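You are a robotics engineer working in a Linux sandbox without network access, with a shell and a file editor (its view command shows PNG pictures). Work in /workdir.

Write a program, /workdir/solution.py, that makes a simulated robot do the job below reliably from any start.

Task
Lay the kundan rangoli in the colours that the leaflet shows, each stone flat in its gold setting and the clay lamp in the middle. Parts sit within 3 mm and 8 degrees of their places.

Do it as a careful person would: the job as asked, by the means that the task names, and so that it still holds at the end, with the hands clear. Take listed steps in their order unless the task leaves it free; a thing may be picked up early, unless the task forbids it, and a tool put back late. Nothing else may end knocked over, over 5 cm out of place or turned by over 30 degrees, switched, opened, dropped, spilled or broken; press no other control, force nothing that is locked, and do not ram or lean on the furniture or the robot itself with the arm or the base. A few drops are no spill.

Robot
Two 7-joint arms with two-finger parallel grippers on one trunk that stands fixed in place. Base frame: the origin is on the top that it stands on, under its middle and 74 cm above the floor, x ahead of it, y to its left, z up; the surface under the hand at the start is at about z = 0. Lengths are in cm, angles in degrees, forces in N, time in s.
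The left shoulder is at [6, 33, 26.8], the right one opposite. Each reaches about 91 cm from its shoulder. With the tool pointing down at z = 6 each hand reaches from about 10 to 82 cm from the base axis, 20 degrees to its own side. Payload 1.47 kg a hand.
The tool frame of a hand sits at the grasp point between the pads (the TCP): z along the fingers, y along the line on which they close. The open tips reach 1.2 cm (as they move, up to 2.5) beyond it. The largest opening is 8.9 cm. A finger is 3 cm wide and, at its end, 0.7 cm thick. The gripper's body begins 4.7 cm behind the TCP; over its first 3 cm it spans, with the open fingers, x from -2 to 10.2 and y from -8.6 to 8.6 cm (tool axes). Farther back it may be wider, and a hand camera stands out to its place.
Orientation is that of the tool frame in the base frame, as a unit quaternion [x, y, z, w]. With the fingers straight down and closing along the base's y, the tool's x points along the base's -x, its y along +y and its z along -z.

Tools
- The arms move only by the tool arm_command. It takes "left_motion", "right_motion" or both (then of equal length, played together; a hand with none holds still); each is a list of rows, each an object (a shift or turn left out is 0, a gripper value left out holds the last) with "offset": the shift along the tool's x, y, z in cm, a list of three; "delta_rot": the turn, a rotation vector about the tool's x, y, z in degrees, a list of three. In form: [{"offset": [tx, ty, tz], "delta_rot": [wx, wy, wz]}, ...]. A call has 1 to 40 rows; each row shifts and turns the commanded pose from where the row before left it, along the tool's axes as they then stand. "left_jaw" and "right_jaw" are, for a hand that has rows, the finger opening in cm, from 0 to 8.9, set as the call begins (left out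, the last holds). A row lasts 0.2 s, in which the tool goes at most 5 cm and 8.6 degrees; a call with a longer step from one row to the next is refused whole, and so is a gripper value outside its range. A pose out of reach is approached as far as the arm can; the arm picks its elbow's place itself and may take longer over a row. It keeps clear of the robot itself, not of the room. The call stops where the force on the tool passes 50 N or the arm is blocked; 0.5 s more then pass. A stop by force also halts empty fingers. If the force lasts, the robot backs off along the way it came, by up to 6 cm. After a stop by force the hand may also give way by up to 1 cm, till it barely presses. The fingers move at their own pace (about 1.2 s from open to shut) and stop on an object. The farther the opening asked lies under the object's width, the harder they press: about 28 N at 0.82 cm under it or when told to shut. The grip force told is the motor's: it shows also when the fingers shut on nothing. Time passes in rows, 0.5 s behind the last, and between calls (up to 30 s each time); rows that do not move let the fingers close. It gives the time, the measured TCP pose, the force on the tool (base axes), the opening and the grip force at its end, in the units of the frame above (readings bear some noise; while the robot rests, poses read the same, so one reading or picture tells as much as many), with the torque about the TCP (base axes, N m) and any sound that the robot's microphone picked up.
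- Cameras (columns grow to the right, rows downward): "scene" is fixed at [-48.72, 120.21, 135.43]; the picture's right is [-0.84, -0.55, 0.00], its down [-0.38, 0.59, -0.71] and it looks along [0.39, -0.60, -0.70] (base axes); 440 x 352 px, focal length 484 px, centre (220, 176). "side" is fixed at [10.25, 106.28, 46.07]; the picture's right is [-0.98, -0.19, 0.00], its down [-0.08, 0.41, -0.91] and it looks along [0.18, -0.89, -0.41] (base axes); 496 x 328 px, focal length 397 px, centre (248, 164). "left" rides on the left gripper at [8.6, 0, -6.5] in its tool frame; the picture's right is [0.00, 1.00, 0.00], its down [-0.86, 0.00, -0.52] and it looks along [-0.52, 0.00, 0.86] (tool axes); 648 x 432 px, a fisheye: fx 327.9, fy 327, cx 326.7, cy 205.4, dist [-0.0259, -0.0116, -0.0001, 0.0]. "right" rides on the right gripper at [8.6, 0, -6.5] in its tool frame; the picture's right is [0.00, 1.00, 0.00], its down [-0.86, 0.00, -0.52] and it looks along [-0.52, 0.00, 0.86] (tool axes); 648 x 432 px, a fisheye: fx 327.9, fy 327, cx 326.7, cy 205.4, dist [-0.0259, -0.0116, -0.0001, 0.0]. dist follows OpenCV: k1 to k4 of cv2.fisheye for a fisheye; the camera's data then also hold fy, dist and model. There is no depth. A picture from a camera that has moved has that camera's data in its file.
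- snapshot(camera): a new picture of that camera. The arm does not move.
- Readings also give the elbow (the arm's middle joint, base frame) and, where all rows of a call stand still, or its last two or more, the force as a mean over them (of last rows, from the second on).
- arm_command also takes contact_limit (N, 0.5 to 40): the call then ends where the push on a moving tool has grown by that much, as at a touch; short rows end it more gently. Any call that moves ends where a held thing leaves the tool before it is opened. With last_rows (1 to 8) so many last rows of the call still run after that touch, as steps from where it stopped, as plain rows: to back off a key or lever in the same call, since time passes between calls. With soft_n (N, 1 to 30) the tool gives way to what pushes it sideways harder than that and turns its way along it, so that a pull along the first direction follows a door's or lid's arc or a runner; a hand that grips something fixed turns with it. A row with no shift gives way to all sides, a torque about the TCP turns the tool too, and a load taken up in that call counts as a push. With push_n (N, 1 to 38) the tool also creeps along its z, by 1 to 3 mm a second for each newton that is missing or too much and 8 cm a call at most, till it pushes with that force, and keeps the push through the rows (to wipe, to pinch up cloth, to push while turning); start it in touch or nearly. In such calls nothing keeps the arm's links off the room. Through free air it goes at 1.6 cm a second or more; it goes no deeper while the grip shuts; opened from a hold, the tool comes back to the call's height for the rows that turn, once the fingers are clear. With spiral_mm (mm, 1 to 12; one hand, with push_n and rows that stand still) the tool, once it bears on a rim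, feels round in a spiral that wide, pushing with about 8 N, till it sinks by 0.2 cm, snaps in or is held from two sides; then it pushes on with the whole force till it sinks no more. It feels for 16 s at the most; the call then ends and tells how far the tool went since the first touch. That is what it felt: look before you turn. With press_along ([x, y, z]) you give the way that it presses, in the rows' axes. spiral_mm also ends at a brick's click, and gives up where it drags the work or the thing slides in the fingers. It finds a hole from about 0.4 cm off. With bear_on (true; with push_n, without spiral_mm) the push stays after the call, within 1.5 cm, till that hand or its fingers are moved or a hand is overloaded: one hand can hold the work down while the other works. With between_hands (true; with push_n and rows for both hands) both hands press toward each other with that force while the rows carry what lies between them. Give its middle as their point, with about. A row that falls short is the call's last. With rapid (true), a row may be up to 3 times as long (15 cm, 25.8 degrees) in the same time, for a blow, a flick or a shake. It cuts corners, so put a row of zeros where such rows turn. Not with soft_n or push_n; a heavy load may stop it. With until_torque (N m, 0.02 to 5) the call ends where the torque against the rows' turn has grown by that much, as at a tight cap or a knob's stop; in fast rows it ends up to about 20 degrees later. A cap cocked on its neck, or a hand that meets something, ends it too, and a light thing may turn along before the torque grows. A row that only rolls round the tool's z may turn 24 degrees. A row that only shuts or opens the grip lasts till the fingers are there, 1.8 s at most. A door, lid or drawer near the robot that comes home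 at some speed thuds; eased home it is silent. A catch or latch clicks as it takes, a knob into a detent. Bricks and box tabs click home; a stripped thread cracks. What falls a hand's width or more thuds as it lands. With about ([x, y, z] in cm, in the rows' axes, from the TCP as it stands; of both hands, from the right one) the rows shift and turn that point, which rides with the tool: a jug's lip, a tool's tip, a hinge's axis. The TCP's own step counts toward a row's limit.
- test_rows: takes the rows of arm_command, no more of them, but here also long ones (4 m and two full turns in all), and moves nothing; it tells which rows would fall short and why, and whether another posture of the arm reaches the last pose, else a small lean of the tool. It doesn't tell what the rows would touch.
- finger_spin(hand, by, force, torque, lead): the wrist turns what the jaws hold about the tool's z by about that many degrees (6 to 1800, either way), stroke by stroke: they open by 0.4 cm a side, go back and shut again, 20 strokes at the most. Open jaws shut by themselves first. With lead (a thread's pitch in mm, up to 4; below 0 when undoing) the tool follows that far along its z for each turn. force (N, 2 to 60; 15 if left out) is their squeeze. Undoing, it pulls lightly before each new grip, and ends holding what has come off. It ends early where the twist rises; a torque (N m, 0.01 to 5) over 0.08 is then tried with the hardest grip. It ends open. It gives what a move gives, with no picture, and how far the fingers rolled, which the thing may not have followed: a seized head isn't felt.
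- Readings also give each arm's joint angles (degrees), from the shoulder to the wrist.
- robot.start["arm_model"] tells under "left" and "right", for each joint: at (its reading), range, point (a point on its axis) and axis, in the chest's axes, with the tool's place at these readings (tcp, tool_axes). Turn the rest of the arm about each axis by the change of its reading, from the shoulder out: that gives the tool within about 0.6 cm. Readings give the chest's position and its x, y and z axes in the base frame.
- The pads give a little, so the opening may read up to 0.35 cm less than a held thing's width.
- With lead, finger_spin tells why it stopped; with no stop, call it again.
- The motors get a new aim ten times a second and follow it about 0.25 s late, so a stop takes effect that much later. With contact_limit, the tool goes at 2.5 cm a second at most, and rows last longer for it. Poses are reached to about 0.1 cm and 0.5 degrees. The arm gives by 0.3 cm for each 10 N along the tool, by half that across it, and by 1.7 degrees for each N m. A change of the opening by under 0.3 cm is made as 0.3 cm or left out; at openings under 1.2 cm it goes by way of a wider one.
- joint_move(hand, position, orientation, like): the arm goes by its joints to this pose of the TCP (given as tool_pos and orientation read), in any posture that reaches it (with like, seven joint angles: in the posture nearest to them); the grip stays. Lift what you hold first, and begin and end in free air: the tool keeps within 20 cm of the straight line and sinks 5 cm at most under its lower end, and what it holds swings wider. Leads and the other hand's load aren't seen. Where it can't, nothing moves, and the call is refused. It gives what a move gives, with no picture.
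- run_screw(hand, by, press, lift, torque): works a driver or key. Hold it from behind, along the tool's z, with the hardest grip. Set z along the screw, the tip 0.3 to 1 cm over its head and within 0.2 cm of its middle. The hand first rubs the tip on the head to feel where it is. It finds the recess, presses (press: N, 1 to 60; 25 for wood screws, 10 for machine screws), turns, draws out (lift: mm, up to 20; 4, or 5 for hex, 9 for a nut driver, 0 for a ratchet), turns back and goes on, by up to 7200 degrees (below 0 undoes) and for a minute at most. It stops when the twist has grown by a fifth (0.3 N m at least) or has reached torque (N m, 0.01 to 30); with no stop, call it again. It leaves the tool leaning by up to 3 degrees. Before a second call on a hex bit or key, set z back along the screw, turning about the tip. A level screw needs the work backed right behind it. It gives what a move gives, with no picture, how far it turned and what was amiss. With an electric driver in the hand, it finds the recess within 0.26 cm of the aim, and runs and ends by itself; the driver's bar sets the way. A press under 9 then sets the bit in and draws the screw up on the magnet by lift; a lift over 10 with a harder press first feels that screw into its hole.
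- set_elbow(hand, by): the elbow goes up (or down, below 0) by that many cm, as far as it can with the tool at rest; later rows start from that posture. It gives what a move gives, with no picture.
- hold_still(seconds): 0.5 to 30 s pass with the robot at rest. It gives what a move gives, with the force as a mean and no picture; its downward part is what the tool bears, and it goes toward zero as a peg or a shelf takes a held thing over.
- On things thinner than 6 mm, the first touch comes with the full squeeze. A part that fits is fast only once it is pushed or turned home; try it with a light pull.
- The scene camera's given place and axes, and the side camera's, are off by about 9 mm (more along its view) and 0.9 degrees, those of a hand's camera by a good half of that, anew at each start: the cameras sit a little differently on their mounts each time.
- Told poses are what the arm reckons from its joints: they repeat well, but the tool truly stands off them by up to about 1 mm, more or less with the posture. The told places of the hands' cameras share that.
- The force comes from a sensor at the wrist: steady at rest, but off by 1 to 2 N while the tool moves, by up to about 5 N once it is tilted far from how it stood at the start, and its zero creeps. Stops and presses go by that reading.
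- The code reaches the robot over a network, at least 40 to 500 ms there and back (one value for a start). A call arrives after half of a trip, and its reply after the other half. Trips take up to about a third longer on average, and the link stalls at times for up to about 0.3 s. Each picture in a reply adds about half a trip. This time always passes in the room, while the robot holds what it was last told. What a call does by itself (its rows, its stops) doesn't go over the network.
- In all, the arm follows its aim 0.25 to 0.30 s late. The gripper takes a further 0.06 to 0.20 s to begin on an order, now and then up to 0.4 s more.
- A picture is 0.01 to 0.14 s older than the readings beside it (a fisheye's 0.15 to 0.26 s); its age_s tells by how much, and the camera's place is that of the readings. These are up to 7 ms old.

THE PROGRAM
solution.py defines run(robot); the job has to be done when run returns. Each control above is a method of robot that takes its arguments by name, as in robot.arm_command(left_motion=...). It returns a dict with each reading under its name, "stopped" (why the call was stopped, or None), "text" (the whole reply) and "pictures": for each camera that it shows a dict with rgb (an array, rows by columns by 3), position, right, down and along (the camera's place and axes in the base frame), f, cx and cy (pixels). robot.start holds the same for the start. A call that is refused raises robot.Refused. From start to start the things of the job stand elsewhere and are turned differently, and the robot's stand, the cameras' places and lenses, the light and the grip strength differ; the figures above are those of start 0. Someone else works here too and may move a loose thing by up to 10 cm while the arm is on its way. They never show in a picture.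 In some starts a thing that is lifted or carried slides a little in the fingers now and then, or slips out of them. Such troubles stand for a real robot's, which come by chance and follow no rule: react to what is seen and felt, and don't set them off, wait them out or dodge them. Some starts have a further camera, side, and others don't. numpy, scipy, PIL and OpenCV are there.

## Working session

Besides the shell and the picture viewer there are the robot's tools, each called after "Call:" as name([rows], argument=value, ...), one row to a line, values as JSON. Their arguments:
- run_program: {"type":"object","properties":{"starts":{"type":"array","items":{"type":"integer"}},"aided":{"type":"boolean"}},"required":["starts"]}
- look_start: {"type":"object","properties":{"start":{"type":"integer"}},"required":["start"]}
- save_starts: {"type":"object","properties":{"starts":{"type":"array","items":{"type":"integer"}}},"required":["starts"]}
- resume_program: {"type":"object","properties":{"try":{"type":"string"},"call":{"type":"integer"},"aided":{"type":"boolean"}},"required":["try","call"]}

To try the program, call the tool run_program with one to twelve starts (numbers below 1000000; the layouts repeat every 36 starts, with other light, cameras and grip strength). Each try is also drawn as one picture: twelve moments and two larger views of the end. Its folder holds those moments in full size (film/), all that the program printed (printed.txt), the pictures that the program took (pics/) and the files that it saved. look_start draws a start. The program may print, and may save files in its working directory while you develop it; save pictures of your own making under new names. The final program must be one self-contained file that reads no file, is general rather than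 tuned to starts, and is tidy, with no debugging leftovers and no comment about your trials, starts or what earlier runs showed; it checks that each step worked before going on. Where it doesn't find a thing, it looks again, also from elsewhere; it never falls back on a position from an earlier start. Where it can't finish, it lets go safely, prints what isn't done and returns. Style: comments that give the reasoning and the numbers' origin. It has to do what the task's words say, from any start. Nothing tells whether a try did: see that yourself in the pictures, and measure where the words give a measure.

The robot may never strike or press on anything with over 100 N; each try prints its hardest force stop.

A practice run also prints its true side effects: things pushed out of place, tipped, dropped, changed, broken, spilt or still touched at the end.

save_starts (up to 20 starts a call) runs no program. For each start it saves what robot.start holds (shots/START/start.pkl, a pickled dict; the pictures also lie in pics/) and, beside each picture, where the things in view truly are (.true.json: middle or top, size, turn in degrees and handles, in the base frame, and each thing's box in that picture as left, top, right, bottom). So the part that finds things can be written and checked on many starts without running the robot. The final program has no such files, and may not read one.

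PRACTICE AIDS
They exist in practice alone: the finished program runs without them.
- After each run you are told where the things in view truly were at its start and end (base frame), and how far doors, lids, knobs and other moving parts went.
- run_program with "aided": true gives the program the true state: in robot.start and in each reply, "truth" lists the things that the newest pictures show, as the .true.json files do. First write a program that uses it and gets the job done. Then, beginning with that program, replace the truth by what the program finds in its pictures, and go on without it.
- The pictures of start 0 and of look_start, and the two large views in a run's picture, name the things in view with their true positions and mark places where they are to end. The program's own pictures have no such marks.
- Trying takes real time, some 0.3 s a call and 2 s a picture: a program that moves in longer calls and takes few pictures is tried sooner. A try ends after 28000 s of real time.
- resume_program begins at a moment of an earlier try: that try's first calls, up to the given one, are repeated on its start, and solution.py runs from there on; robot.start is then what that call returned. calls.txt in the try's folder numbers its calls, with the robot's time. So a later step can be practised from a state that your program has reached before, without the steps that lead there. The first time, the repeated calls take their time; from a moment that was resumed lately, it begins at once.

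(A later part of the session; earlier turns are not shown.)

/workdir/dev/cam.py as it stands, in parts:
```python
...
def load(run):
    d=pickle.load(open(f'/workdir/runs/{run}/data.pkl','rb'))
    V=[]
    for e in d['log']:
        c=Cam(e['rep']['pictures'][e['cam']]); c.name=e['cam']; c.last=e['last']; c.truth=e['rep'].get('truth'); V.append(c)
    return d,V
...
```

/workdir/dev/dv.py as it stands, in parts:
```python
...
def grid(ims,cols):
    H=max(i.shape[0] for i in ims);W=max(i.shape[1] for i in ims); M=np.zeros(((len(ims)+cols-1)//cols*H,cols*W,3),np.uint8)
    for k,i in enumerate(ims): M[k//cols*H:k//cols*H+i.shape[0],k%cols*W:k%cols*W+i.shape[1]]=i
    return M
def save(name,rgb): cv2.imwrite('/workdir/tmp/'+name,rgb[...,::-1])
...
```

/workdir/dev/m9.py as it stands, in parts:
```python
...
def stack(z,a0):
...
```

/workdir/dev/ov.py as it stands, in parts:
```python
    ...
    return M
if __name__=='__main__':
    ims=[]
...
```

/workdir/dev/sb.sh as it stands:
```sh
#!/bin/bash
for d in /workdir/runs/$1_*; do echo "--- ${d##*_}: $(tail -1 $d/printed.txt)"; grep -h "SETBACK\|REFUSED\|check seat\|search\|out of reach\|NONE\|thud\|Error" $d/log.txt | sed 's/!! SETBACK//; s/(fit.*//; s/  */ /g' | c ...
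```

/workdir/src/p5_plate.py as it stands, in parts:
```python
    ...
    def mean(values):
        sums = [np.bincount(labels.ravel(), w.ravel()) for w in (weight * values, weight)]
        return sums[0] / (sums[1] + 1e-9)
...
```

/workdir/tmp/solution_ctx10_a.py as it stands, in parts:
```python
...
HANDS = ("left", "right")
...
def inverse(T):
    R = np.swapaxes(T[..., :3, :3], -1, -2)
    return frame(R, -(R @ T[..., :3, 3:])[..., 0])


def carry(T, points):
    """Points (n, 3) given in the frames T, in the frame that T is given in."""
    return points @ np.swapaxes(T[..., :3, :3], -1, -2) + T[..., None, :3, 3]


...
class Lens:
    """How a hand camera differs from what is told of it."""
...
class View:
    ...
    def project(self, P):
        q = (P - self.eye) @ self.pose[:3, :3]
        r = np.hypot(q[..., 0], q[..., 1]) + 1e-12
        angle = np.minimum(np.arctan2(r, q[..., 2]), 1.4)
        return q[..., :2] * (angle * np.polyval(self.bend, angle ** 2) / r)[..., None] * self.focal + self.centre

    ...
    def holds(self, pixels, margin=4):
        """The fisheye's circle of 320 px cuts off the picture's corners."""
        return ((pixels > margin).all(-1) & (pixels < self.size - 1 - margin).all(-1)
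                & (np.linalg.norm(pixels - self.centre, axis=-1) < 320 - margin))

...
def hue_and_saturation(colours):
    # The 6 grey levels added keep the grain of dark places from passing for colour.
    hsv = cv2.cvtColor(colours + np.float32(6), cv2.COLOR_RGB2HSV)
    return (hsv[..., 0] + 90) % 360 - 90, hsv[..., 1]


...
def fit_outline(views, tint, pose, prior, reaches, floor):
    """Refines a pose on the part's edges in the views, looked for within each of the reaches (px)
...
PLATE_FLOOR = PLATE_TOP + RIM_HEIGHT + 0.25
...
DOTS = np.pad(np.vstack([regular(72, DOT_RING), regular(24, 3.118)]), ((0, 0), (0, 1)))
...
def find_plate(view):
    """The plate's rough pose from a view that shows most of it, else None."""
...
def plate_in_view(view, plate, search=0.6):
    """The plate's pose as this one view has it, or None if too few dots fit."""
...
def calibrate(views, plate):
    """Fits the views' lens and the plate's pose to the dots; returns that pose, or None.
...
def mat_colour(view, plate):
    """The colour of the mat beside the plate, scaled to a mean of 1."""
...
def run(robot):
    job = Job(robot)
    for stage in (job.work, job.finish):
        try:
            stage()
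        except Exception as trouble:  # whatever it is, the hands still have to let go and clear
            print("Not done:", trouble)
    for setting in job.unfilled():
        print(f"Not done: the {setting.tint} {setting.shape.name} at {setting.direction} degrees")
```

```bash
cd /workdir && cat dev/dv.py; cat src/p3_view.py; ls runs/029_start234/pics/*.png | tail -75 | xargs -n1 basename | tr '\n' ' '
```

```text
from lib import *
import pickle,sys
np.set_printoptions(suppress=True,precision=2,linewidth=170)
def grid(ims,cols):
    H=max(i.shape[0] for i in ims);W=max(i.shape[1] for i in ims); M=np.zeros(((len(ims)+cols-1)//cols*H,cols*W,3),np.uint8)
    for k,i in enumerate(ims): M[k//cols*H:k//cols*H+i.shape[0],k%cols*W:k%cols*W+i.shape[1]]=i
    return M
def save(name,rgb): cv2.imwrite('/workdir/tmp/'+name,rgb[...,::-1])
def show(v,tint,pose,out=260,edges=True,text="",floor=-9):
    sh=SHAPE_OF[tint]; c=v.project(centre_of(sh,pose)); h=(sh.radius+.8)*328/np.linalg.norm(centre_of(sh,pose)-v.eye); k=out/(2*h)
    g=np.linspace(-h,h,out); uv=np.stack(np.meshgrid(g,g),-1)+c
    im=cv2.remap(v.picture['rgb'],uv.astype(np.float32),None,cv2.INTER_CUBIC); im=(255*(im/255.)**.75).astype(np.uint8)
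    p,px,n=outline_of(v,sh,pose,floor)
    if len(p):
        o,cl=edge_offsets(v,tint,px,n,2.5)
        for a,b,w in zip(px,px+n*o[:,None],cl):
            cv2.circle(im,tuple(((a-c+h)*k*16).astype(int)),12,(0,255,255),-1,cv2.LINE_AA,4)
            if edges and w>.2: cv2.circle(im,tuple(((b-c+h)*k*16).astype(int)),8,(255,0,255),-1,cv2.LINE_AA,4)
    cv2.putText(im,text,(3,14),0,.45,(255,255,255))
    return im
def old():
    d=pickle.load(open('/workdir/runs/005_start0/data.pkl','rb')); p=np.load('/workdir/tmp/p_005_start0.npy'); L={h:Lens() for h in HANDS}
    L['left'].fix=p[6:16]; L['right'].fix=p[16:26]; L['left'].grey=np.array([1.2,.99,.81]); L['right'].grey=np.array([1.2,.99,.81]); V=[]
    for e in d['log']:
        if e['cam'] in L: v=View(e['rep']['pictures'][e['cam']],L[e['cam']]); v.tag=e['tag']; v.hand=e['cam']; V.append(v)
    return V,L
def pp(sh,T): return '%s tilt %.1f yaw %.1f'%(centre_of(sh,T),tilt_of(T),np.degrees(np.arctan2(T[1,0],T[0,0])))
import json,glob
class Run:
    def __init__(s,name):
        s.dir=glob.glob('/workdir/runs/%s*'%name)[0]; d=pickle.load(open(s.dir+'/log.pkl','rb')); s.log=d['log']; s.plate=d['plate']
        s.room=Room(s.plate); vars(s.room).update(d['room']); s.views={e[1]:e for e in s.log if e[0]=='view'}
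        s.lens={}; fs=sorted((f[:-4] for f in glob.glob(s.dir+'/pics/*.png') if '/000_' not in f),key=lambda f:int(f.split('/')[-1].split('_')[0])); s.files=dict(zip(sorted(s.views)[::-1],fs[::-1]))
        for e in s.views.values(): L=Lens(); L.fix=e[4]; L.grey=e[5]; s.lens[e[2]]=L
    def view(s,n):
        _,n,hand,tool,fix,grey,op=s.views[n][:7]
        p=json.load(open(s.files[n]+'.json')); p['rgb']=cv2.imread(s.files[n]+'.png')[...,::-1].copy()
        v=View(p,s.lens[hand]); v.tool=tool; v.n=n; v.hand=hand; v.opening=op; return v
    def held(s,n): return [e for e in s.log if e[0]=='held' and e[1]==n]


# ---------------------------------------------------------------------------------------------
# Pictures. Only the hand cameras are used: they come close, and they can be calibrated.
# ---------------------------------------------------------------------------------------------
class Lens:
    """How a hand camera differs from what is told of it."""

    def __init__(self):
        self.fix = np.zeros(10)  # mount shift (cm) and turn (degrees); focal share, cx, cy, k1
        self.grey = np.ones(3)   # the mat's colour, which is taken as neutral


class View:
    def __init__(self, picture, lens):
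        self.picture, self.lens = picture, lens
        axes = np.array([picture["right"], picture["down"], picture["along"]]).T
        self.told = frame(Rotation.from_matrix(axes).as_matrix(), picture["position"])
        self.size = np.array(picture["rgb"].shape[1::-1])
        self.correct(lens.fix)

    def correct(self, fix, nudge=np.eye(4)):
        self.pose = self.told @ twist(fix) @ nudge
        self.eye = self.pose[:3, 3]
        self.focal = np.array([self.picture["f"], self.picture["fy"]]) * (1 + fix[6])
        self.centre = np.array([self.picture["cx"], self.picture["cy"]]) + fix[7:9]
        self.bend = [*self.picture["dist"][:0:-1], self.picture["dist"][0] + fix[9], 1]

    @cached_property
    def colours(self):
        return (self.picture["rgb"] / self.lens.grey).astype(np.float32)

    def project(self, P):
        q = (P - self.eye) @ self.pose[:3, :3]
        r = np.hypot(q[..., 0], q[..., 1]) + 1e-12
        angle = np.minimum(np.arctan2(r, q[..., 2]), 1.4)
        return q[..., :2] * (angle * np.polyval(self.bend, angle ** 2) / r)[..., None] * self.focal + self.centre

    def rays(self, pixels):
        xy = (pixels - self.centre) / self.focal
        r = angle = np.linalg.norm(xy, axis=-1, keepdims=True) + 1e-12
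        for _ in range(8):
            angle = r / np.polyval(self.bend, angle ** 2)
        return np.concatenate([np.sin(angle) * xy / r, np.cos(angle)], -1) @ self.pose[:3, :3].T

    def on_level(self, pixels, z):
        """Where the rays meet the height z; those that miss it end far away."""
        rays = self.rays(pixels)
        return self.eye + rays * ((z - self.eye[2]) / np.minimum(rays[..., 2:], -1e-3))

    def holds(self, pixels, margin=4):
        """The fisheye's circle of 320 px cuts off the picture's corners."""
        return ((pixels > margin).all(-1) & (pixels < self.size - 1 - margin).all(-1)
                & (np.linalg.norm(pixels - self.centre, axis=-1) < 320 - margin))

    def sample(self, pixels):
        """Colours at a grid (rows, columns, 2) of pixel positions."""
        return cv2.remap(self.colours, pixels.astype(np.float32), None, cv2.INTER_LINEAR)


# Hue range (degrees) of each part once the mat is made grey, and about half of its saturation.
# The wooden top has a hue of 33 and a saturation under 0.23.
TINTS = {"pink": (-62, -19, 0.22), "red": (-19, 7, 0.33), "orange": (7, 33, 0.42),
         "yellow": (45, 64, 0.42), "green": (105, 185, 0.24), "blue": (205, 255, 0.30),
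         "clay": (2, 33, 0.36), "wax": (42, 75, 0.18)}


def hue_and_saturation(colours):
    # The 6 grey levels added keep the grain of dark places from passing for colour.
    hsv = cv2.cvtColor(colours + np.float32(6), cv2.COLOR_RGB2HSV)
    return (hsv[..., 0] + 90) % 360 - 90, hsv[..., 1]


def glare(colours):
    """Where a facet mirrors the light."""
    return colours.min(-1) > 170


def likeness(colours, tint):
    """From 0 to 1, how well each pixel has the tint; 0.5 is the border."""
    hue, saturation = hue_and_saturation(colours)
    if tint == "blue":
        saturation = saturation * (colours.min(-1) < 140)  # clipped white turns blue in the balance
    low, high, least = TINTS[tint]
    within = 0.5 + np.minimum(hue - low, high - hue) / 8
    return np.clip(np.minimum(within, 0.5 + 1.4 * (saturation / least - 1)), 0, 1)


def patches(colours, tint):
    """Which pixels may belong to a part. The lamp's clay blurs into the paler wax that fills it."""
    found = likeness(colours, tint) > 0.5
    if tint == "clay":
        hue, saturation = hue_and_saturation(colours)
        found |= (hue > 30) & (hue < 75) & (saturation > np.interp(hue, [30, 47], [0.36, 0.2]))
    return found


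def solve(residuals, x, rounds=5, soft=None):
    """Gauss-Newton. residuals(x) gives (measurements, priors), both in standard deviations; with
    soft, measurements count less and less beyond that many."""
    x = np.array(x, float)
    for _ in range(rounds):
        measured, priors = residuals(x)
        r = np.concatenate([measured, priors])
        J = np.stack([(np.concatenate(residuals(x + d)) - r) / 1e-4 for d in 1e-4 * np.eye(len(x))], 1)
        weight = np.ones(len(r))
        if soft:
            weight[:len(measured)] = 1 / (1 + (measured / soft) ** 2)
        x -= np.linalg.solve(J.T * weight @ J + 1e-6 * np.eye(len(x)), J.T * weight @ r)
    return x
527_left.png 529_left.png 531_left.png 534_left.png 536_left.png 538_left.png 540_left.png 542_left.png 544_left.png 546_left.png 548_left.png 550_left.png 552_left.png 554_left.png 556_left.png 558_left.png 561_right.png 564_left.png 568_right.png 570_right.png 572_right.png 574_right.png 578_left.png 580_left.png 582_left.png 584_left.png 586_left.png 588_left.png 590_left.png 592_left.png 594_left.png 596_left.png 598_left.png 601_left.png 603_left.png 606_right.png 609_left.png 611_left.png 613_left.png 615_left.png 617_left.png 619_left.png 621_left.png 623_left.png 625_left.png 628_right.png 631_left.png 633_left.png 636_left.png 638_left.png 640_left.png 642_left.png 644_left.png 647_right.png 650_left.png 652_left.png 654_left.png 656_left.png 658_left.png 660_left.png 662_left.png 665_right.png 668_left.png 670_left.png 673_left.png 675_left.png 677_left.png 679_left.png 681_left.png 683_left.png 685_left.png 687_left.png 689_left.png 691_left.png 693_left.png 
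```

```bash
cd /workdir && tail -190 runs/029_start234/calls.txt | head -60 | cut -c1-110; cd dev && python3 - <<'E'
from dv import *
ims=[]
for n in (527,529,531,534,536,538):
    im=cv2.imread('/workdir/runs/029_start234/pics/%d_left.png'%n)[...,::-1].copy()
    cv2.putText(im,str(n),(30,30),0,.8,(255,255,255),2); ims.append(im)
save('a.png',grid(ims,2))
E
```

```text
446 1026.3 s snapshot
447 1029.0 s joint_move
448 1029.5 s snapshot
449 1032.0 s joint_move
450 1032.4 s snapshot
451 1035.5 s joint_move
452 1036.0 s snapshot
453 1039.2 s joint_move
454 1039.7 s snapshot
455 1044.2 s joint_move
456 1044.7 s snapshot
457 1050.1 s arm_command
458 1050.6 s snapshot
459 1054.9 s arm_command
460 1059.2 s joint_move
461 1059.7 s snapshot
462 1063.0 s arm_command
463 1063.5 s snapshot
464 1068.0 s arm_command
465 1068.5 s snapshot
466 1072.5 s arm_command
467 1073.0 s snapshot
468 1080.1 s joint_move
469 1080.6 s snapshot
470 1087.4 s joint_move
471 1087.9 s snapshot
472 1089.9 s joint_move
473 1090.4 s snapshot
474 1095.5 s joint_move
475 1096.0 s snapshot
476 1099.3 s joint_move
477 1099.8 s snapshot
478 1101.5 s joint_move
479 1102.0 s snapshot
480 1104.8 s joint_move
481 1105.3 s snapshot
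482 1109.3 s joint_move
483 1109.8 s snapshot
484 1112.5 s joint_move
485 1113.0 s snapshot
486 1115.2 s joint_move
487 1115.7 s snapshot
488 1118.6 s joint_move
489 1119.1 s snapshot
490 1123.3 s joint_move
491 1123.8 s snapshot
492 1126.8 s joint_move
493 1127.2 s snapshot
494 1130.8 s joint_move
495 1131.3 s snapshot
496 1135.1 s joint_move
497 1135.6 s snapshot
498 1138.6 s joint_move
499 1139.0 s snapshot
500 1140.8 s joint_move
501 1141.3 s snapshot
502 1143.8 s joint_move
503 1144.3 s snapshot
504 1147.6 s joint_move
505 1150.4 s joint_move
```

View /workdir/tmp/a.png

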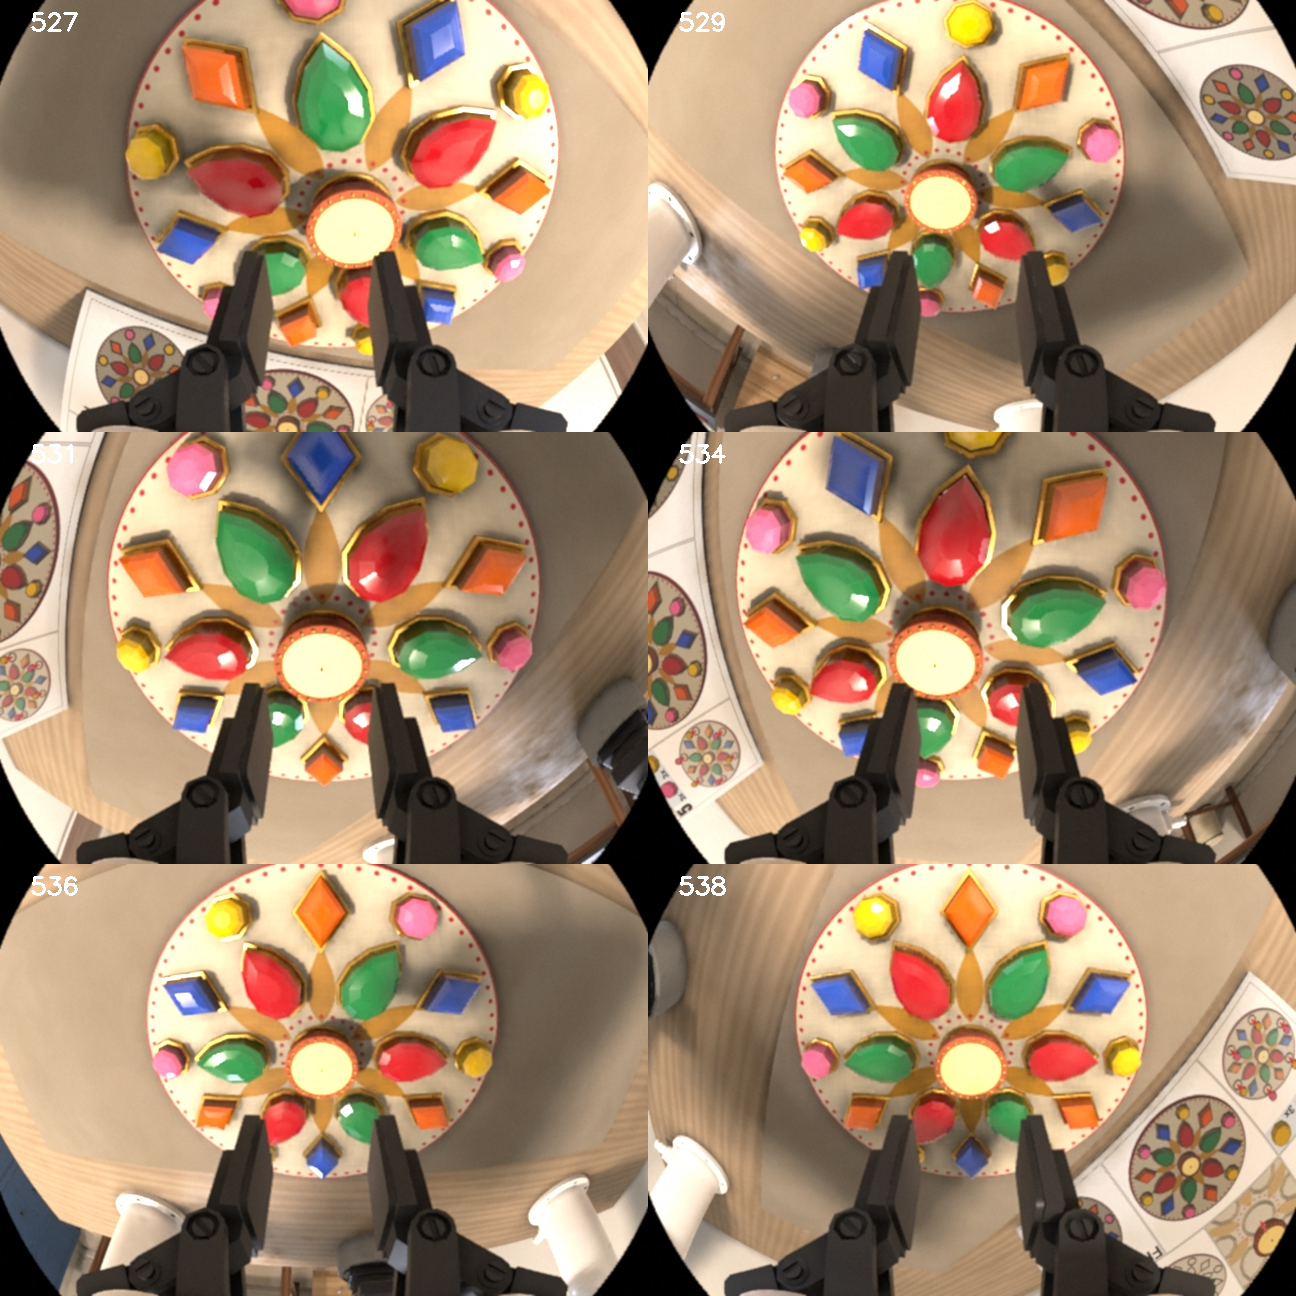

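```bash
cd /workdir && cat src/p5_plate.py; cd dev && python3 - <<'E'
from dv import *
for n,(x,y) in ((527,(352,228)),(529,(293,200)),(531,(322,230)),(534,(288,228)),(536,(322,205)),(538,(322,205))):
    im=cv2.imread('/workdir/runs/029_start234/pics/%d_left.png'%n)[...,::-1].copy()
    c=im[y-12:y-4,x-15:x+15].reshape(-1,3).mean(0)
    mat=im[150:200,20:60].reshape(-1,3).mean(0)
    print(n,c,mat,mat/mat.mean(), hue_and_saturation((c/np.array([1.2,.99,.81])).astype(np.float32)[None,None]))
E
```

```text
# ---------------------------------------------------------------------------------------------
# The plate. Its two rings of red dots are the measuring marks: they calibrate the cameras, and
# they show where a setting is in the very picture that shows the part over it.
# ---------------------------------------------------------------------------------------------
DOT_RING = 13.96  # the outer ring's radius; like all radii here, from the calibrated cameras
DOTS = np.pad(np.vstack([regular(72, DOT_RING), regular(24, 3.118)]), ((0, 0), (0, 1)))
# The leaflet's steps: shape, radius of its middle on the plate, and the directions of its settings.
STEPS = ((LAMP, 0.0, [0]), (DROP, 6.95, range(30, 360, 60)),
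         (DIAMOND, 10.72, range(0, 360, 60)), (OCTAGON, 12.32, range(30, 360, 60)))


def red_dots(view, plate, half):
    """Centres of small red spots within half (cm) of the plate's middle, in its frame."""
    scale = 12 if half < 20 else 8  # px per cm of the view from above
    steps = np.arange(-half, half, 1 / scale)
    grid = np.stack(np.meshgrid(steps, steps, [0.0]), -1)[:, :, 0]
    pixels = view.project(carry(plate, grid))
    r, g, b = np.moveaxis(np.log(cv2.GaussianBlur(view.sample(pixels), (0, 0), 0.8) + 6), -1, 0)
    disc = cv2.getStructuringElement(cv2.MORPH_ELLIPSE, (scale + 1, scale + 1))
    red = cv2.morphologyEx(r - g, cv2.MORPH_TOPHAT, disc)
    peak = cv2.dilate(red, np.ones((scale // 2 + 1,) * 2))
    weight = np.maximum(red - 0.5 * peak, 0) * (peak > 0.14)
    count, labels, boxes, _ = cv2.connectedComponentsWithStats((weight > 0).astype(np.uint8))

    def mean(values):
        sums = [np.bincount(labels.ravel(), w.ravel()) for w in (weight * values, weight)]
        return sums[0] / (sums[1] + 1e-9)
    # A dot is under 8 mm wide, red rather than gold, wholly in the picture, and not in the dark.
    small = (boxes[:, 2:4].max(1) < 0.8 * scale) & (boxes[:, 4] > 3)
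    keep = small & (mean(g - b) < 0.6 * mean(r - g) + 0.1) & (mean(view.holds(pixels, 8)) > 0.999) & (mean(r) > 3.7)
    return np.stack([mean(grid[..., 0]), mean(grid[..., 1]), np.zeros(count)], 1)[keep]


def most_voted(points, cell):
    """The place (x, y) where the most points lie, and how densely."""
    edges = [np.arange(low - 2 * cell, high + 3 * cell, cell) for low, high in zip(points.min(0), points.max(0))]
    votes = cv2.GaussianBlur(np.histogram2d(points[:, 0], points[:, 1], edges[:2])[0], (0, 0), 1.2)
    i, j = np.unravel_index(votes.argmax(), votes.shape)
    return np.array([edges[0][i], edges[1][j]]) + cell / 2, votes.max()


def find_plate(view):
    """The plate's rough pose from a view that shows most of it, else None."""
    ahead = frame(p=view.on_level(view.centre, PLATE_TOP))
    spots = carry(ahead, red_dots(view, ahead, 36))[:, :2]
    if len(spots) < 30:
        return None
    # An uncalibrated camera may be 2 cm off along its view, which scales the ring of dots.
    (middle, _), radius = max(((most_voted((spots[:, None] + regular(240, r)).reshape(-1, 2), 0.2), r)
                               for r in np.arange(12.8, 15.3, 0.15)), key=lambda entry: entry[0][1])
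    spokes = (spots - middle) @ [1, 1j]
    spokes = spokes[np.abs(np.abs(spokes) - radius) < 0.4]
    if len(spokes) < 30:
        return None
    # The painted petals point at the diamonds' settings. The dots, 5 degrees apart, refine that.
    ring = np.array([np.pad(regular(120, r), ((0, 0), (0, 1))) for r in (5.0, 5.5, 6.0)])
    saturation = hue_and_saturation(view.sample(view.project(ring + [*middle, PLATE_TOP])))[1].mean(0)
    petals = np.angle(saturation @ np.exp(6j * np.radians(3 * np.arange(120))), deg=True) / 6
    fine = np.angle((np.exp(72j * np.angle(spokes))).sum(), deg=True) / 72
    place = view.eye + ([*middle, PLATE_TOP] - view.eye) * DOT_RING / radius
    return frame(turn("z", petals + wrap(fine - petals, 5)), place)


def matched_dots(view, plate, search):
    """The plate's dots that a view shows and their pixels; the plate may be off by search (cm)."""
    spots = red_dots(view, plate, PLATE_RADIUS + search)
    shifts = (spots[:, None] - DOTS).reshape(-1, 3)
    shifts = shifts[np.linalg.norm(shifts, axis=1) < search]
    if len(shifts) == 0:
        return DOTS[:0], np.zeros((0, 2))
    distances = np.linalg.norm(spots[:, None, :2] - most_voted(shifts, 0.08)[0] - DOTS[:, :2], axis=-1)
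    near = distances.min(0) < 0.35
    return DOTS[near], view.project(carry(plate, spots[distances.argmin(0)[near]]))


DOT_NOISE = 0.25  # px


def plate_in_view(view, plate, search=0.6):
    """The plate's pose as this one view has it, or None if too few dots fit."""
    dots, pixels = matched_dots(view, plate, search)
    if len(dots) < 10:
        return None

    def pose(x):
        return view.pose @ twist(x) @ inverse(view.pose) @ plate

    def residuals(x):
        return (view.project(carry(pose(x), dots)) - pixels).ravel() / DOT_NOISE, x / ([search / 3] * 3 + [0.15] * 3)
    x = solve(residuals, solve(residuals, np.zeros(6), 2), 4, soft=2)
    return pose(x) if (np.abs(residuals(x)[0]).reshape(-1, 2).max(1) < 4).sum() >= 10 else None


def calibrate(views, plate):
    """Fits the views' lens and the plate's pose to the dots; returns that pose, or None.

    plate is its pose in the first view. The views have to differ much in their turn: that tells
    the mount's errors from the plate's."""
    lens = views[0].lens
    # How far the mount and the lens may be off, and the arm from its told pose, by the robot's data.
    lens_spread = np.array([0.7] * 3 + [0.6] * 3 + [0.01, 3, 3, 0.01])
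    arm_spread = np.tile([0.05] * 3 + [0.08] * 3, len(views))
    x = np.zeros(14 + 6 * len(views))

    def arrange(x):
        for view, nudge in zip(views, x[14:].reshape(-1, 6)):
            view.correct(x[4:14], twist(nudge))
        return shifted(plate @ frame(turn("z", x[3])), x[:3])

    def residuals(x):
        pose = arrange(x)
        misses = [view.project(carry(pose, dots)) - pixels for view, (dots, pixels) in zip(views, matches)]
        return np.vstack(misses).ravel() / DOT_NOISE, np.concatenate(
            [[(pose[2, 3] - PLATE_TOP) / 0.02], x[4:14] / lens_spread, x[14:] / arm_spread])
    for used, search, soft in ((views[:1], 0.6, None), (views, 2.5, 12), (views, 2.5, 4), (views, 0.6, 2)):
        x[14:] = 0
        pose = arrange(x)
        matches = [matched_dots(view, pose, search) for view in used]
        x = solve(residuals, x, 4, soft)
    misses = np.abs(residuals(x)[0])
    if len(misses) < 300 or np.median(misses) > 2:
        return None
    lens.fix, x[14:] = x[4:14], 0
    return arrange(x)


def mat_colour(view, plate):
    """The colour of the mat beside the plate, scaled to a mean of 1."""
    P = plate[:3, 3] * [1, 1, 0] + [[(x, y, MAT_TOP) for x in range(-12, 13)] for y in (-24, -21, -18, 18, 21, 24)]
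    pixels = view.project(P)
    colours = (view.sample(pixels) * view.lens.grey)[view.holds(pixels)]
    colours = colours[colours.mean(1) > np.median(colours.mean(1)) / 2]
    return np.median(colours / colours.mean(1, keepdims=True), 0)


def wood_edge(views, axis, expected, span, z, wood_side):
    """Where the wooden top is cut off along an axis, within 8 cm of where that is expected.
    wood_side is 1 if the wood lies beyond the edge, else -1. Returns None if no edge shows."""
    offsets = np.arange(-9, 9, 0.1)
    across, along = np.meshgrid(expected + offsets, np.linspace(*span, 30))
    P = np.stack([*((across, along) if axis == 0 else (along, across)), np.full_like(across, z)], -1)
    evidence = np.zeros(len(offsets))
    for view in views:
        pixels = view.project(P)
        colours = view.sample(pixels) + 6
        warmth = np.clip(np.log(colours[..., 0] / colours[..., 2]), -0.05, 0.2)
        step = cv2.filter2D(warmth, -1, wood_side * np.sign(np.arange(-8, 9.0))[None] / 8)
        good = view.holds(pixels) & (colours.mean(-1) > 40) & (np.linalg.norm(P - view.eye, axis=-1) < 70)
        evidence += (step * cv2.erode(good.astype(np.uint8), np.ones((1, 17)))).sum(0)
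    return expected + offsets[evidence.argmax()] if evidence.max() > 0.6 else None


def measure_room(views, room):
    """Moves the mat's edges and the walls to where the views show them, and tells whether all of
    the mat's edges show. Where no wall shows, the arms keep out all the same."""
    x0, x1, y0, y1 = room.mat
    edges = []
    for k, (expected, span) in enumerate(zip(room.mat, [(y0, y1)] * 2 + [(x0, x1)] * 2)):
        # Only from over the mat is its edge seen without its side.
        over = [view for view in views if (view.eye[k // 2] - expected) * (-1) ** k > 0]
        edges.append(wood_edge(over, k // 2, expected, span, MAT_TOP, -(-1) ** k))
    right = wood_edge(views, 1, room.right_wall, (x0, room.front_wall), 0, 1)
    front = wood_edge(views, 0, room.front_wall, (room.right_wall, y0 - 8), 0, -1)  # clear of the leaflet
    *room.mat, room.right_wall, room.front_wall = (
        old if new is None else new
        for old, new in zip([*room.mat, room.right_wall, room.front_wall], [*edges, right, front]))
    return None not in edges


# The leaflet's picture FROM ABOVE: its middle (to the right, up the sheet) and its radius.
PLAN_AT, PLAN_RADIUS = (12.5, 7.07), 5.15


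def on_leaflet(foot, xy):
    """Where points of the plate (x away from the robot, y to its left) are in that picture."""
    right, up = PLAN_AT[0] - xy[..., 1], PLAN_AT[1] + xy[..., 0]
    return np.stack([foot[..., 0] + up * np.cos(LEAFLET_SLOPE), foot[..., 1] - right,
                     up * np.sin(LEAFLET_SLOPE) + 0 * foot[..., 0]], -1)


def read_leaflet(view, foot):
    """The leaflet's true foot, and {(shape, direction): tint} for the stones; None if unclear."""
    def brightness(feet, radius):
        return np.log(view.sample(view.project(on_leaflet(feet[:, None], regular(40, radius)))).mean(-1) + 6)
    # The picture is a dark disc on white paper.
    for reach, cell in ((6.0, 0.25), (0.3, 0.05)):
        feet = foot + np.mgrid[-reach:reach:cell, -reach:reach:cell].reshape(2, -1).T
        contrast = brightness(feet, PLAN_RADIUS + 0.15) - brightness(feet, PLAN_RADIUS - 0.15)
        foot = feet[np.clip(contrast, -0.4, 0.4).mean(1).argmax()]
    tints = {}
    for shape, radius, directions in STEPS[1:]:
        for direction in directions:
            spot = (radius * turn("z", direction)[:2, 0] + regular(8, 0.5)) * PLAN_RADIUS / PLATE_RADIUS
            colours = view.sample(view.project(on_leaflet(foot, spot[None])))
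            hue, saturation = hue_and_saturation(np.median(colours, 1, keepdims=True))
            offs = {tint: abs(wrap(hue.item() - np.mean(TINTS[tint][:2])))
                    for tint in SHAPE_OF if SHAPE_OF[tint] is shape}
            tint = min(offs, key=offs.get)
            if offs[tint] > 35 or saturation.item() < 0.15:
                return None
            tints[shape, direction] = tint
    return foot, tints
527 [254.72 254.69 207.22] [126.9  109.68  89.18] [1.17 1.01 0.82] (array([[178.09]], dtype=float32), array([[0.17]], dtype=float32))
529 [254.77 254.75 191.36] [232.37 194.39 155.5 ] [1.2 1.  0.8] (array([[151.91]], dtype=float32), array([[0.17]], dtype=float32))
531 [254.71 254.68 209.98] [203.56 179.04 152.48] [1.14 1.   0.85] (array([[182.53]], dtype=float32), array([[0.18]], dtype=float32))
534 [254.6  254.67 209.79] [185.98 157.68 141.45] [1.15 0.98 0.87] (array([[182.25]], dtype=float32), array([[0.18]], dtype=float32))
536 [254.64 254.66 192.66] [222.29 190.88 155.55] [1.17 1.01 0.82] (array([[154.18]], dtype=float32), array([[0.17]], dtype=float32))
538 [254.7  254.73 184.9 ] [129.64 105.83  81.14] [1.23 1.   0.77] (array([[141.34]], dtype=float32), array([[0.17]], dtype=float32))
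```

```bash
cd /workdir/dev && cat > ends.py <<'E'
"""montage of the plate at the end (rectified from the last picture that shows it), per start of a run"""
from dv import *
import os,re
def pic(f):
    p=json.load(open(f[:-4]+'.json')); p['rgb']=cv2.imread(f)[...,::-1].copy(); return p
def files(d): return sorted((f for f in glob.glob(d+'/pics/*.png') if '/000_' not in f),key=lambda f:int(f.split('/')[-1].split('_')[0]))
def calib(d):
    fs=files(d); out={}
    for hand in HANDS:
        F=[f for f in fs if hand in f]
        for i in range(0,14):
            L=Lens(); v=View(pic(F[i]),L); pl=find_plate(v)
            if pl is None: continue
            L.grey=mat_colour(v,pl); V=[View(pic(f),L) for f in F[i:i+6]]
            try: pl=calibrate(V,pl)
            except Exception: pl=None
            if pl is not None: out[hand]=(L,pl); break
    return out
def cached(d):
    f=d+'/cal.pkl'
    if not os.path.exists(f): pickle.dump({h:(L.fix,L.grey,pl) for h,(L,pl) in calib(d).items()},open(f,'wb'))
    out={}
    for h,(fix,grey,pl) in pickle.load(open(f,'rb')).items():
        L=Lens(); L.fix=fix; L.grey=grey; out[h]=(L,pl)
    return out
def hand_of(f): return 'left' if 'left' in f else 'right'
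if __name__=='__main__':
    ims=[]
    for d in sorted(glob.glob('/workdir/runs/%s_start*'%sys.argv[1])):
        C=cached(d); best=None
        for f in files(d)[::-1][:12]:
            L,pl=C[hand_of(f)]; v=View(pic(f),L)
            if np.linalg.norm(v.eye[:2]-pl[:2,3])<9 and v.eye[2]>24 and v.holds(v.project(carry(pl,DOTS))).mean()>.9: best=(v,pl,f); break
        if best is None: print('no view',d); continue
        v,pl,f=best; p2=plate_in_view(v,pl); pl=pl if p2 is None else p2
        g=np.linspace(15,-15,400); P=np.stack([*np.meshgrid(g,g,indexing='ij'),np.full((400,400),1.6)],-1)
        im=cv2.remap(v.picture['rgb'],v.project(carry(pl,P)).astype(np.float32),None,cv2.INTER_CUBIC)
        seat=pl.copy(); 
        fits=[]
        def level(T): return (inverse(seat)@T)[2,[0,1,3]]/[.005,.005,.01]
        T,sc=fit_outline([v],'clay',seat,level,(4,2.5),PLATE_FLOOR)
        cv2.putText(im,d.split('start')[-1],(3,18),0,.7,(255,255,255),2); ims.append(im)
        print(d.split('/')[-1],f.split('/')[-1],'lamp off %.2f score %.2f'%(np.linalg.norm(T[:3,3]-seat[:3,3]),sc),'grey',v.lens.grey, 'notdone' if 'Not done' in open(d+'/printed.txt').read() else '')
    save('ends.png',grid(ims,4))
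E
python3 ends.py 029
```

```text
029_start216 505_left.png lamp off 0.02 score 0.98 grey [1.17 1.01 0.82] 
029_start219 558_right.png lamp off 0.08 score 0.98 grey [1.12 1.   0.88] 
029_start222 544_left.png lamp off 0.08 score 0.96 grey [1.18 1.01 0.81] 
029_start225 613_left.png lamp off 0.04 score 0.97 grey [1.21 1.   0.8 ] 
029_start228 495_left.png lamp off 0.03 score 0.98 grey [1.17 1.01 0.83] 
029_start231 732_left.png lamp off 0.03 score 0.98 grey [1.17 1.   0.83] 
029_start234 693_left.png lamp off 0.51 score 0.01 grey [1.18 1.01 0.82] notdone
029_start237 504_left.png lamp off 0.06 score 0.97 grey [1.22 1.   0.78] 
029_start240 693_right.png lamp off 0.08 score 0.96 grey [1.22 1.01 0.77] 
029_start243 561_left.png lamp off 0.07 score 0.97 grey [1.17 1.01 0.82] 
029_start246 636_left.png lamp off 0.03 score 0.31 grey [1.17 1.01 0.82] 
029_start249 468_left.png lamp off 0.03 score 0.97 grey [1.16 1.   0.84] 
```

View /workdir/tmp/ends.png

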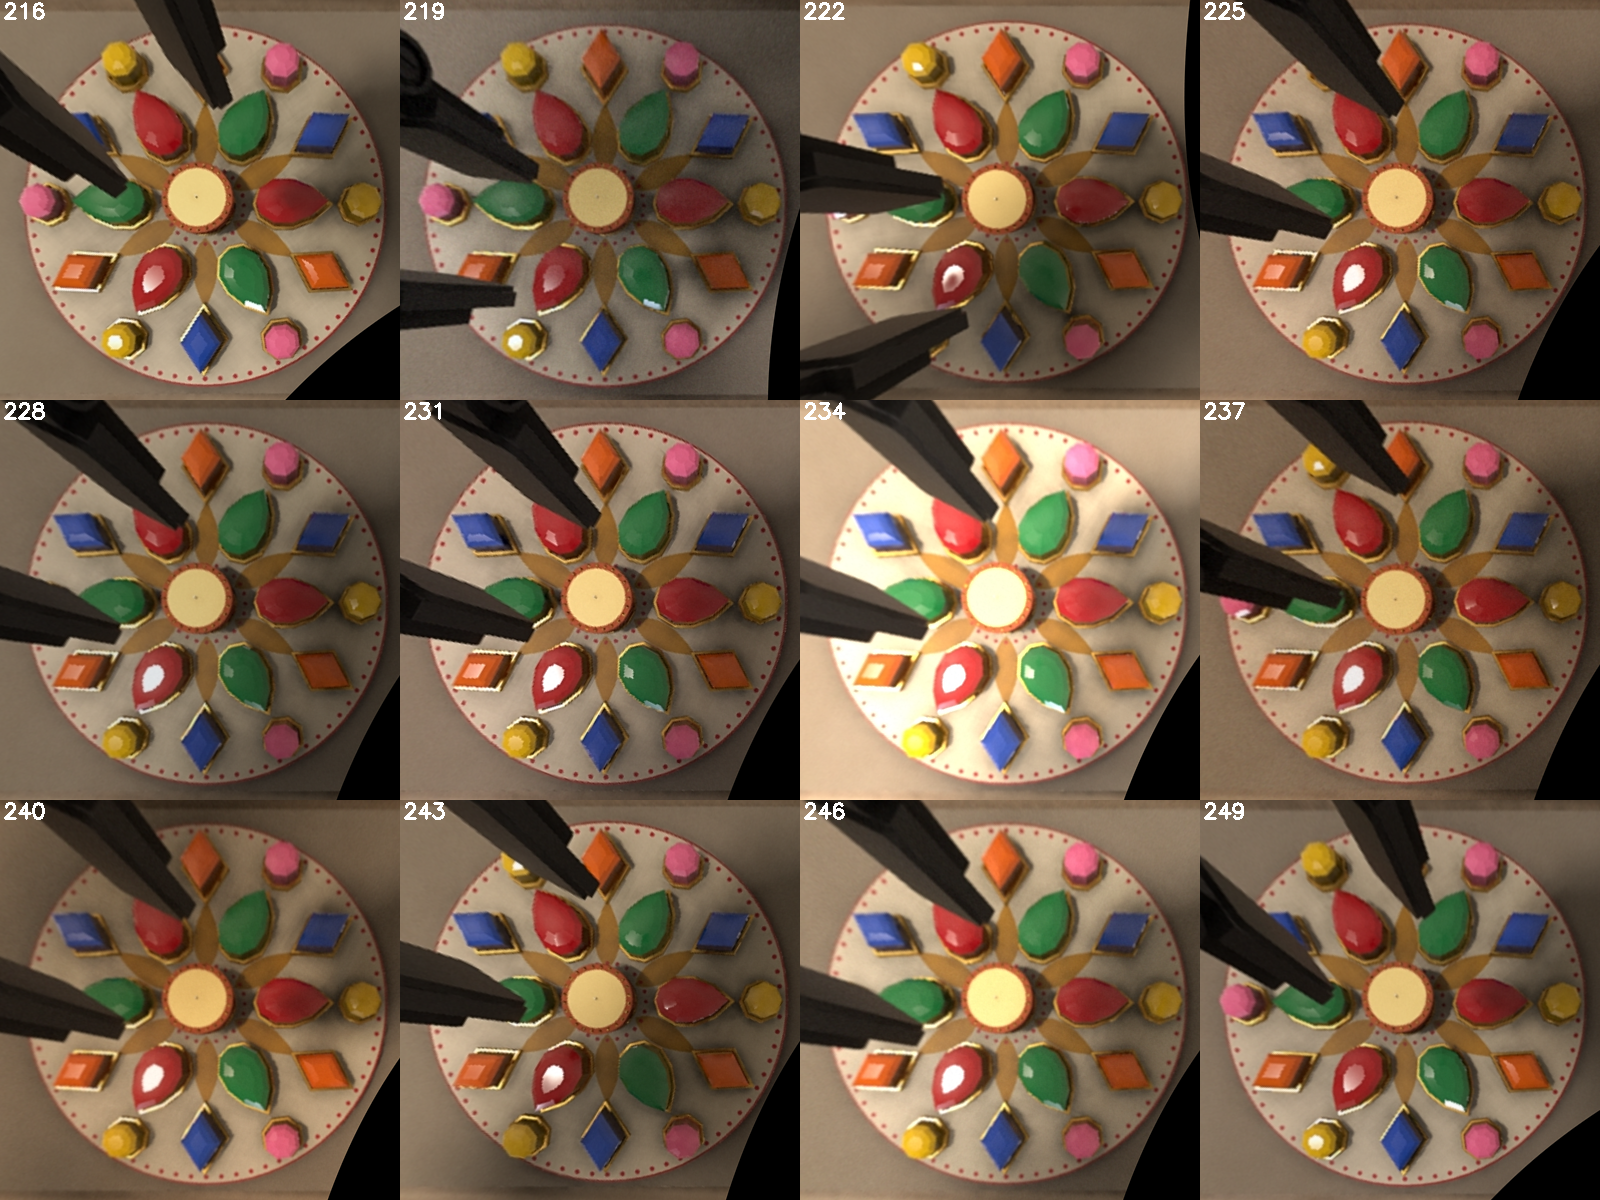

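```bash
cd /workdir/dev && python3 - <<'E'
from ends import *
for d in sorted(glob.glob('/workdir/runs/029_start*')):
    fs=files(d); rows=[]
    for f in fs:
        im=cv2.imread(f)[40:260,120:530]
        rows.append((im.mean(),(im[...,2]>=252).mean()*100))
    rows=np.array(rows); ch=np.array_split(rows,10)
    print(d[-3:],'mean',' '.join('%3.0f'%c[:,0].mean() for c in ch),'| clip%',' '.join('%4.1f'%c[:,1].mean() for c in ch),'max %.0f'%rows[:,1].max())
d='/workdir/runs/029_start234'; fs=files(d)
ims=[cv2.resize(cv2.imread(f)[...,::-1],(324,216)) for f in fs[::len(fs)//19][:20]]
save('a.png',grid(ims,5))
E
```

```text
216 mean 113  87 109  94  98 104  84  84  97 101 | clip%  0.1  0.1  0.2  0.1  0.6  0.0  0.1  0.0  0.1  0.1 max 8
219 mean 105  84  95  88  75  84 100  84  86  85 | clip%  0.0  0.0  0.0  0.0  0.1  0.0  0.1  0.0  0.0  0.1 max 1
222 mean 105  90  93  84  71  80  85  90  84  83 | clip%  0.2  0.1  0.2  0.0  0.1  0.0  0.0  0.2  0.0  0.0 max 2
225 mean 113 102  96 100  95  97  81  86  95  97 | clip%  0.3  1.0  0.1  0.3  0.5  0.4  1.2  0.1  0.3  0.2 max 10
228 mean 108  88  82  88  78  83  85  90  87  85 | clip%  0.1  0.6  0.3  0.0  0.0  0.1  0.4  0.2  0.0  0.0 max 5
231 mean 110 103 110  97  85  77  86  85  97  82 | clip%  0.6  0.5  1.6  2.1  0.7  0.4  0.2  0.3  0.1  0.1 max 24
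234 mean 132 104 157 121  73  78 144 154 145 151 | clip% 12.9  4.5 20.2 12.6  0.1  0.1 12.1 18.9 14.9 17.1 max 72
237 mean 117  86  95 101  90  90  91 100  88  90 | clip%  0.3  0.1  0.3  0.0  0.4  0.2  0.2  0.1  0.1  0.1 max 3
240 mean  95  80  80  82  72  86  80  82  80  82 | clip%  0.1  0.0  0.0  0.0  0.0  0.0  0.0  0.1  0.0  0.0 max 2
243 mean 114  81  86 111  91  84 105  97  80  97 | clip%  0.5  0.1  0.1  1.1  0.4  0.0  0.0  0.3  0.1  0.3 max 9
246 mean 114  74 118 117  96  68  76  74 129 120 | clip%  0.4  0.0  0.6  6.2  0.6  0.0  0.0  0.0  0.6  0.8 max 36
249 mean 114  92  90 101 106  77  82  89  83  87 | clip%  0.1  0.2  0.0  0.0  0.0  0.2  0.2  0.0  0.0  0.1 max 3
```

View /workdir/tmp/a.png

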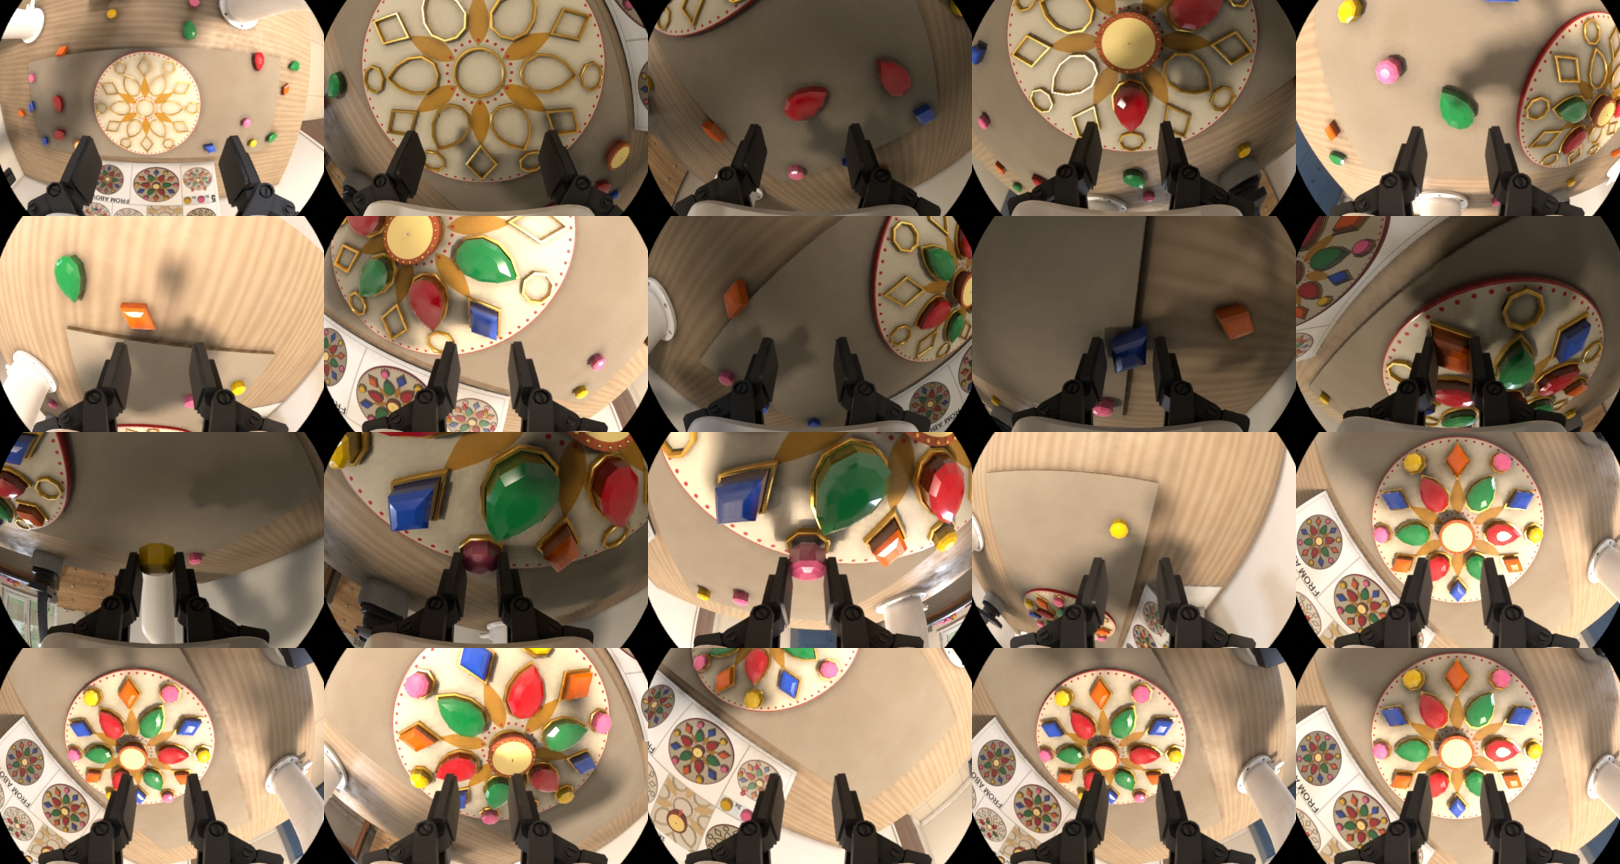

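Call:
save_starts(starts=[1000,1001,1002,1003,1004,1005,1006,1007,1008,1009,1010,1011,1012,1013,1014,1015,1016,1017,1018,1019])

```text
shots/1000: start.pkl, pics/000_scene.true.json, pics/000_right.true.json, pics/000_left.true.json, pics/000_side.true.json
shots/1001: start.pkl, pics/000_scene.true.json, pics/000_right.true.json, pics/000_left.true.json, pics/000_side.true.json
shots/1002: start.pkl, pics/000_scene.true.json, pics/000_right.true.json, pics/000_left.true.json, pics/000_side.true.json
shots/1003: start.pkl, pics/000_scene.true.json, pics/000_right.true.json, pics/000_left.true.json, pics/000_side.true.json
shots/1004: start.pkl, pics/000_scene.true.json, pics/000_right.true.json, pics/000_left.true.json, pics/000_side.true.json
shots/1005: start.pkl, pics/000_scene.true.json, pics/000_right.true.json, pics/000_left.true.json, pics/000_side.true.json
shots/1006: start.pkl, pics/000_scene.true.json, pics/000_right.true.json, pics/000_left.true.json, pics/000_side.true.json
shots/1007: start.pkl, pics/000_scene.true.json, pics/000_right.true.json, pics/000_left.true.json, pics/000_side.true.json
shots/1008: start.pkl, pics/000_scene.true.json, pics/000_right.true.json, pics/000_left.true.json, pics/000_side.true.json
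shots/1009: start.pkl, pics/000_scene.true.json, pics/000_right.true.json, pics/000_left.true.json, pics/000_side.true.json
shots/1010: start.pkl, pics/000_scene.true.json, pics/000_right.true.json, pics/000_left.true.json, pics/000_side.true.json
shots/1011: start.pkl, pics/000_scene.true.json, pics/000_right.true.json, pics/000_left.true.json, pics/000_side.true.json
shots/1012: start.pkl, pics/000_scene.true.json, pics/000_right.true.json, pics/000_left.true.json, pics/000_side.true.json
shots/1013: start.pkl, pics/000_scene.true.json, pics/000_right.true.json, pics/000_left.true.json, pics/000_side.true.json
shots/1014: start.pkl, pics/000_scene.true.json, pics/000_right.true.json, pics/000_left.true.json, pics/000_side.true.json
shots/1015: start.pkl, pics/000_scene.true.json, pics/000_right.true.json, pics/000_left.true.json, pics/000_side.true.json
shots/1016: start.pkl, pics/000_scene.true.json, pics/000_right.true.json, pics/000_left.true.json, pics/000_side.true.json
shots/1017: start.pkl, pics/000_scene.true.json, pics/000_right.true.json, pics/000_left.true.json, pics/000_side.true.json
shots/1018: start.pkl, pics/000_scene.true.json, pics/000_right.true.json, pics/000_left.true.json, pics/000_side.true.json
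shots/1019: start.pkl, pics/000_scene.true.json, pics/000_right.true.json, pics/000_left.true.json, pics/000_side.true.json
```

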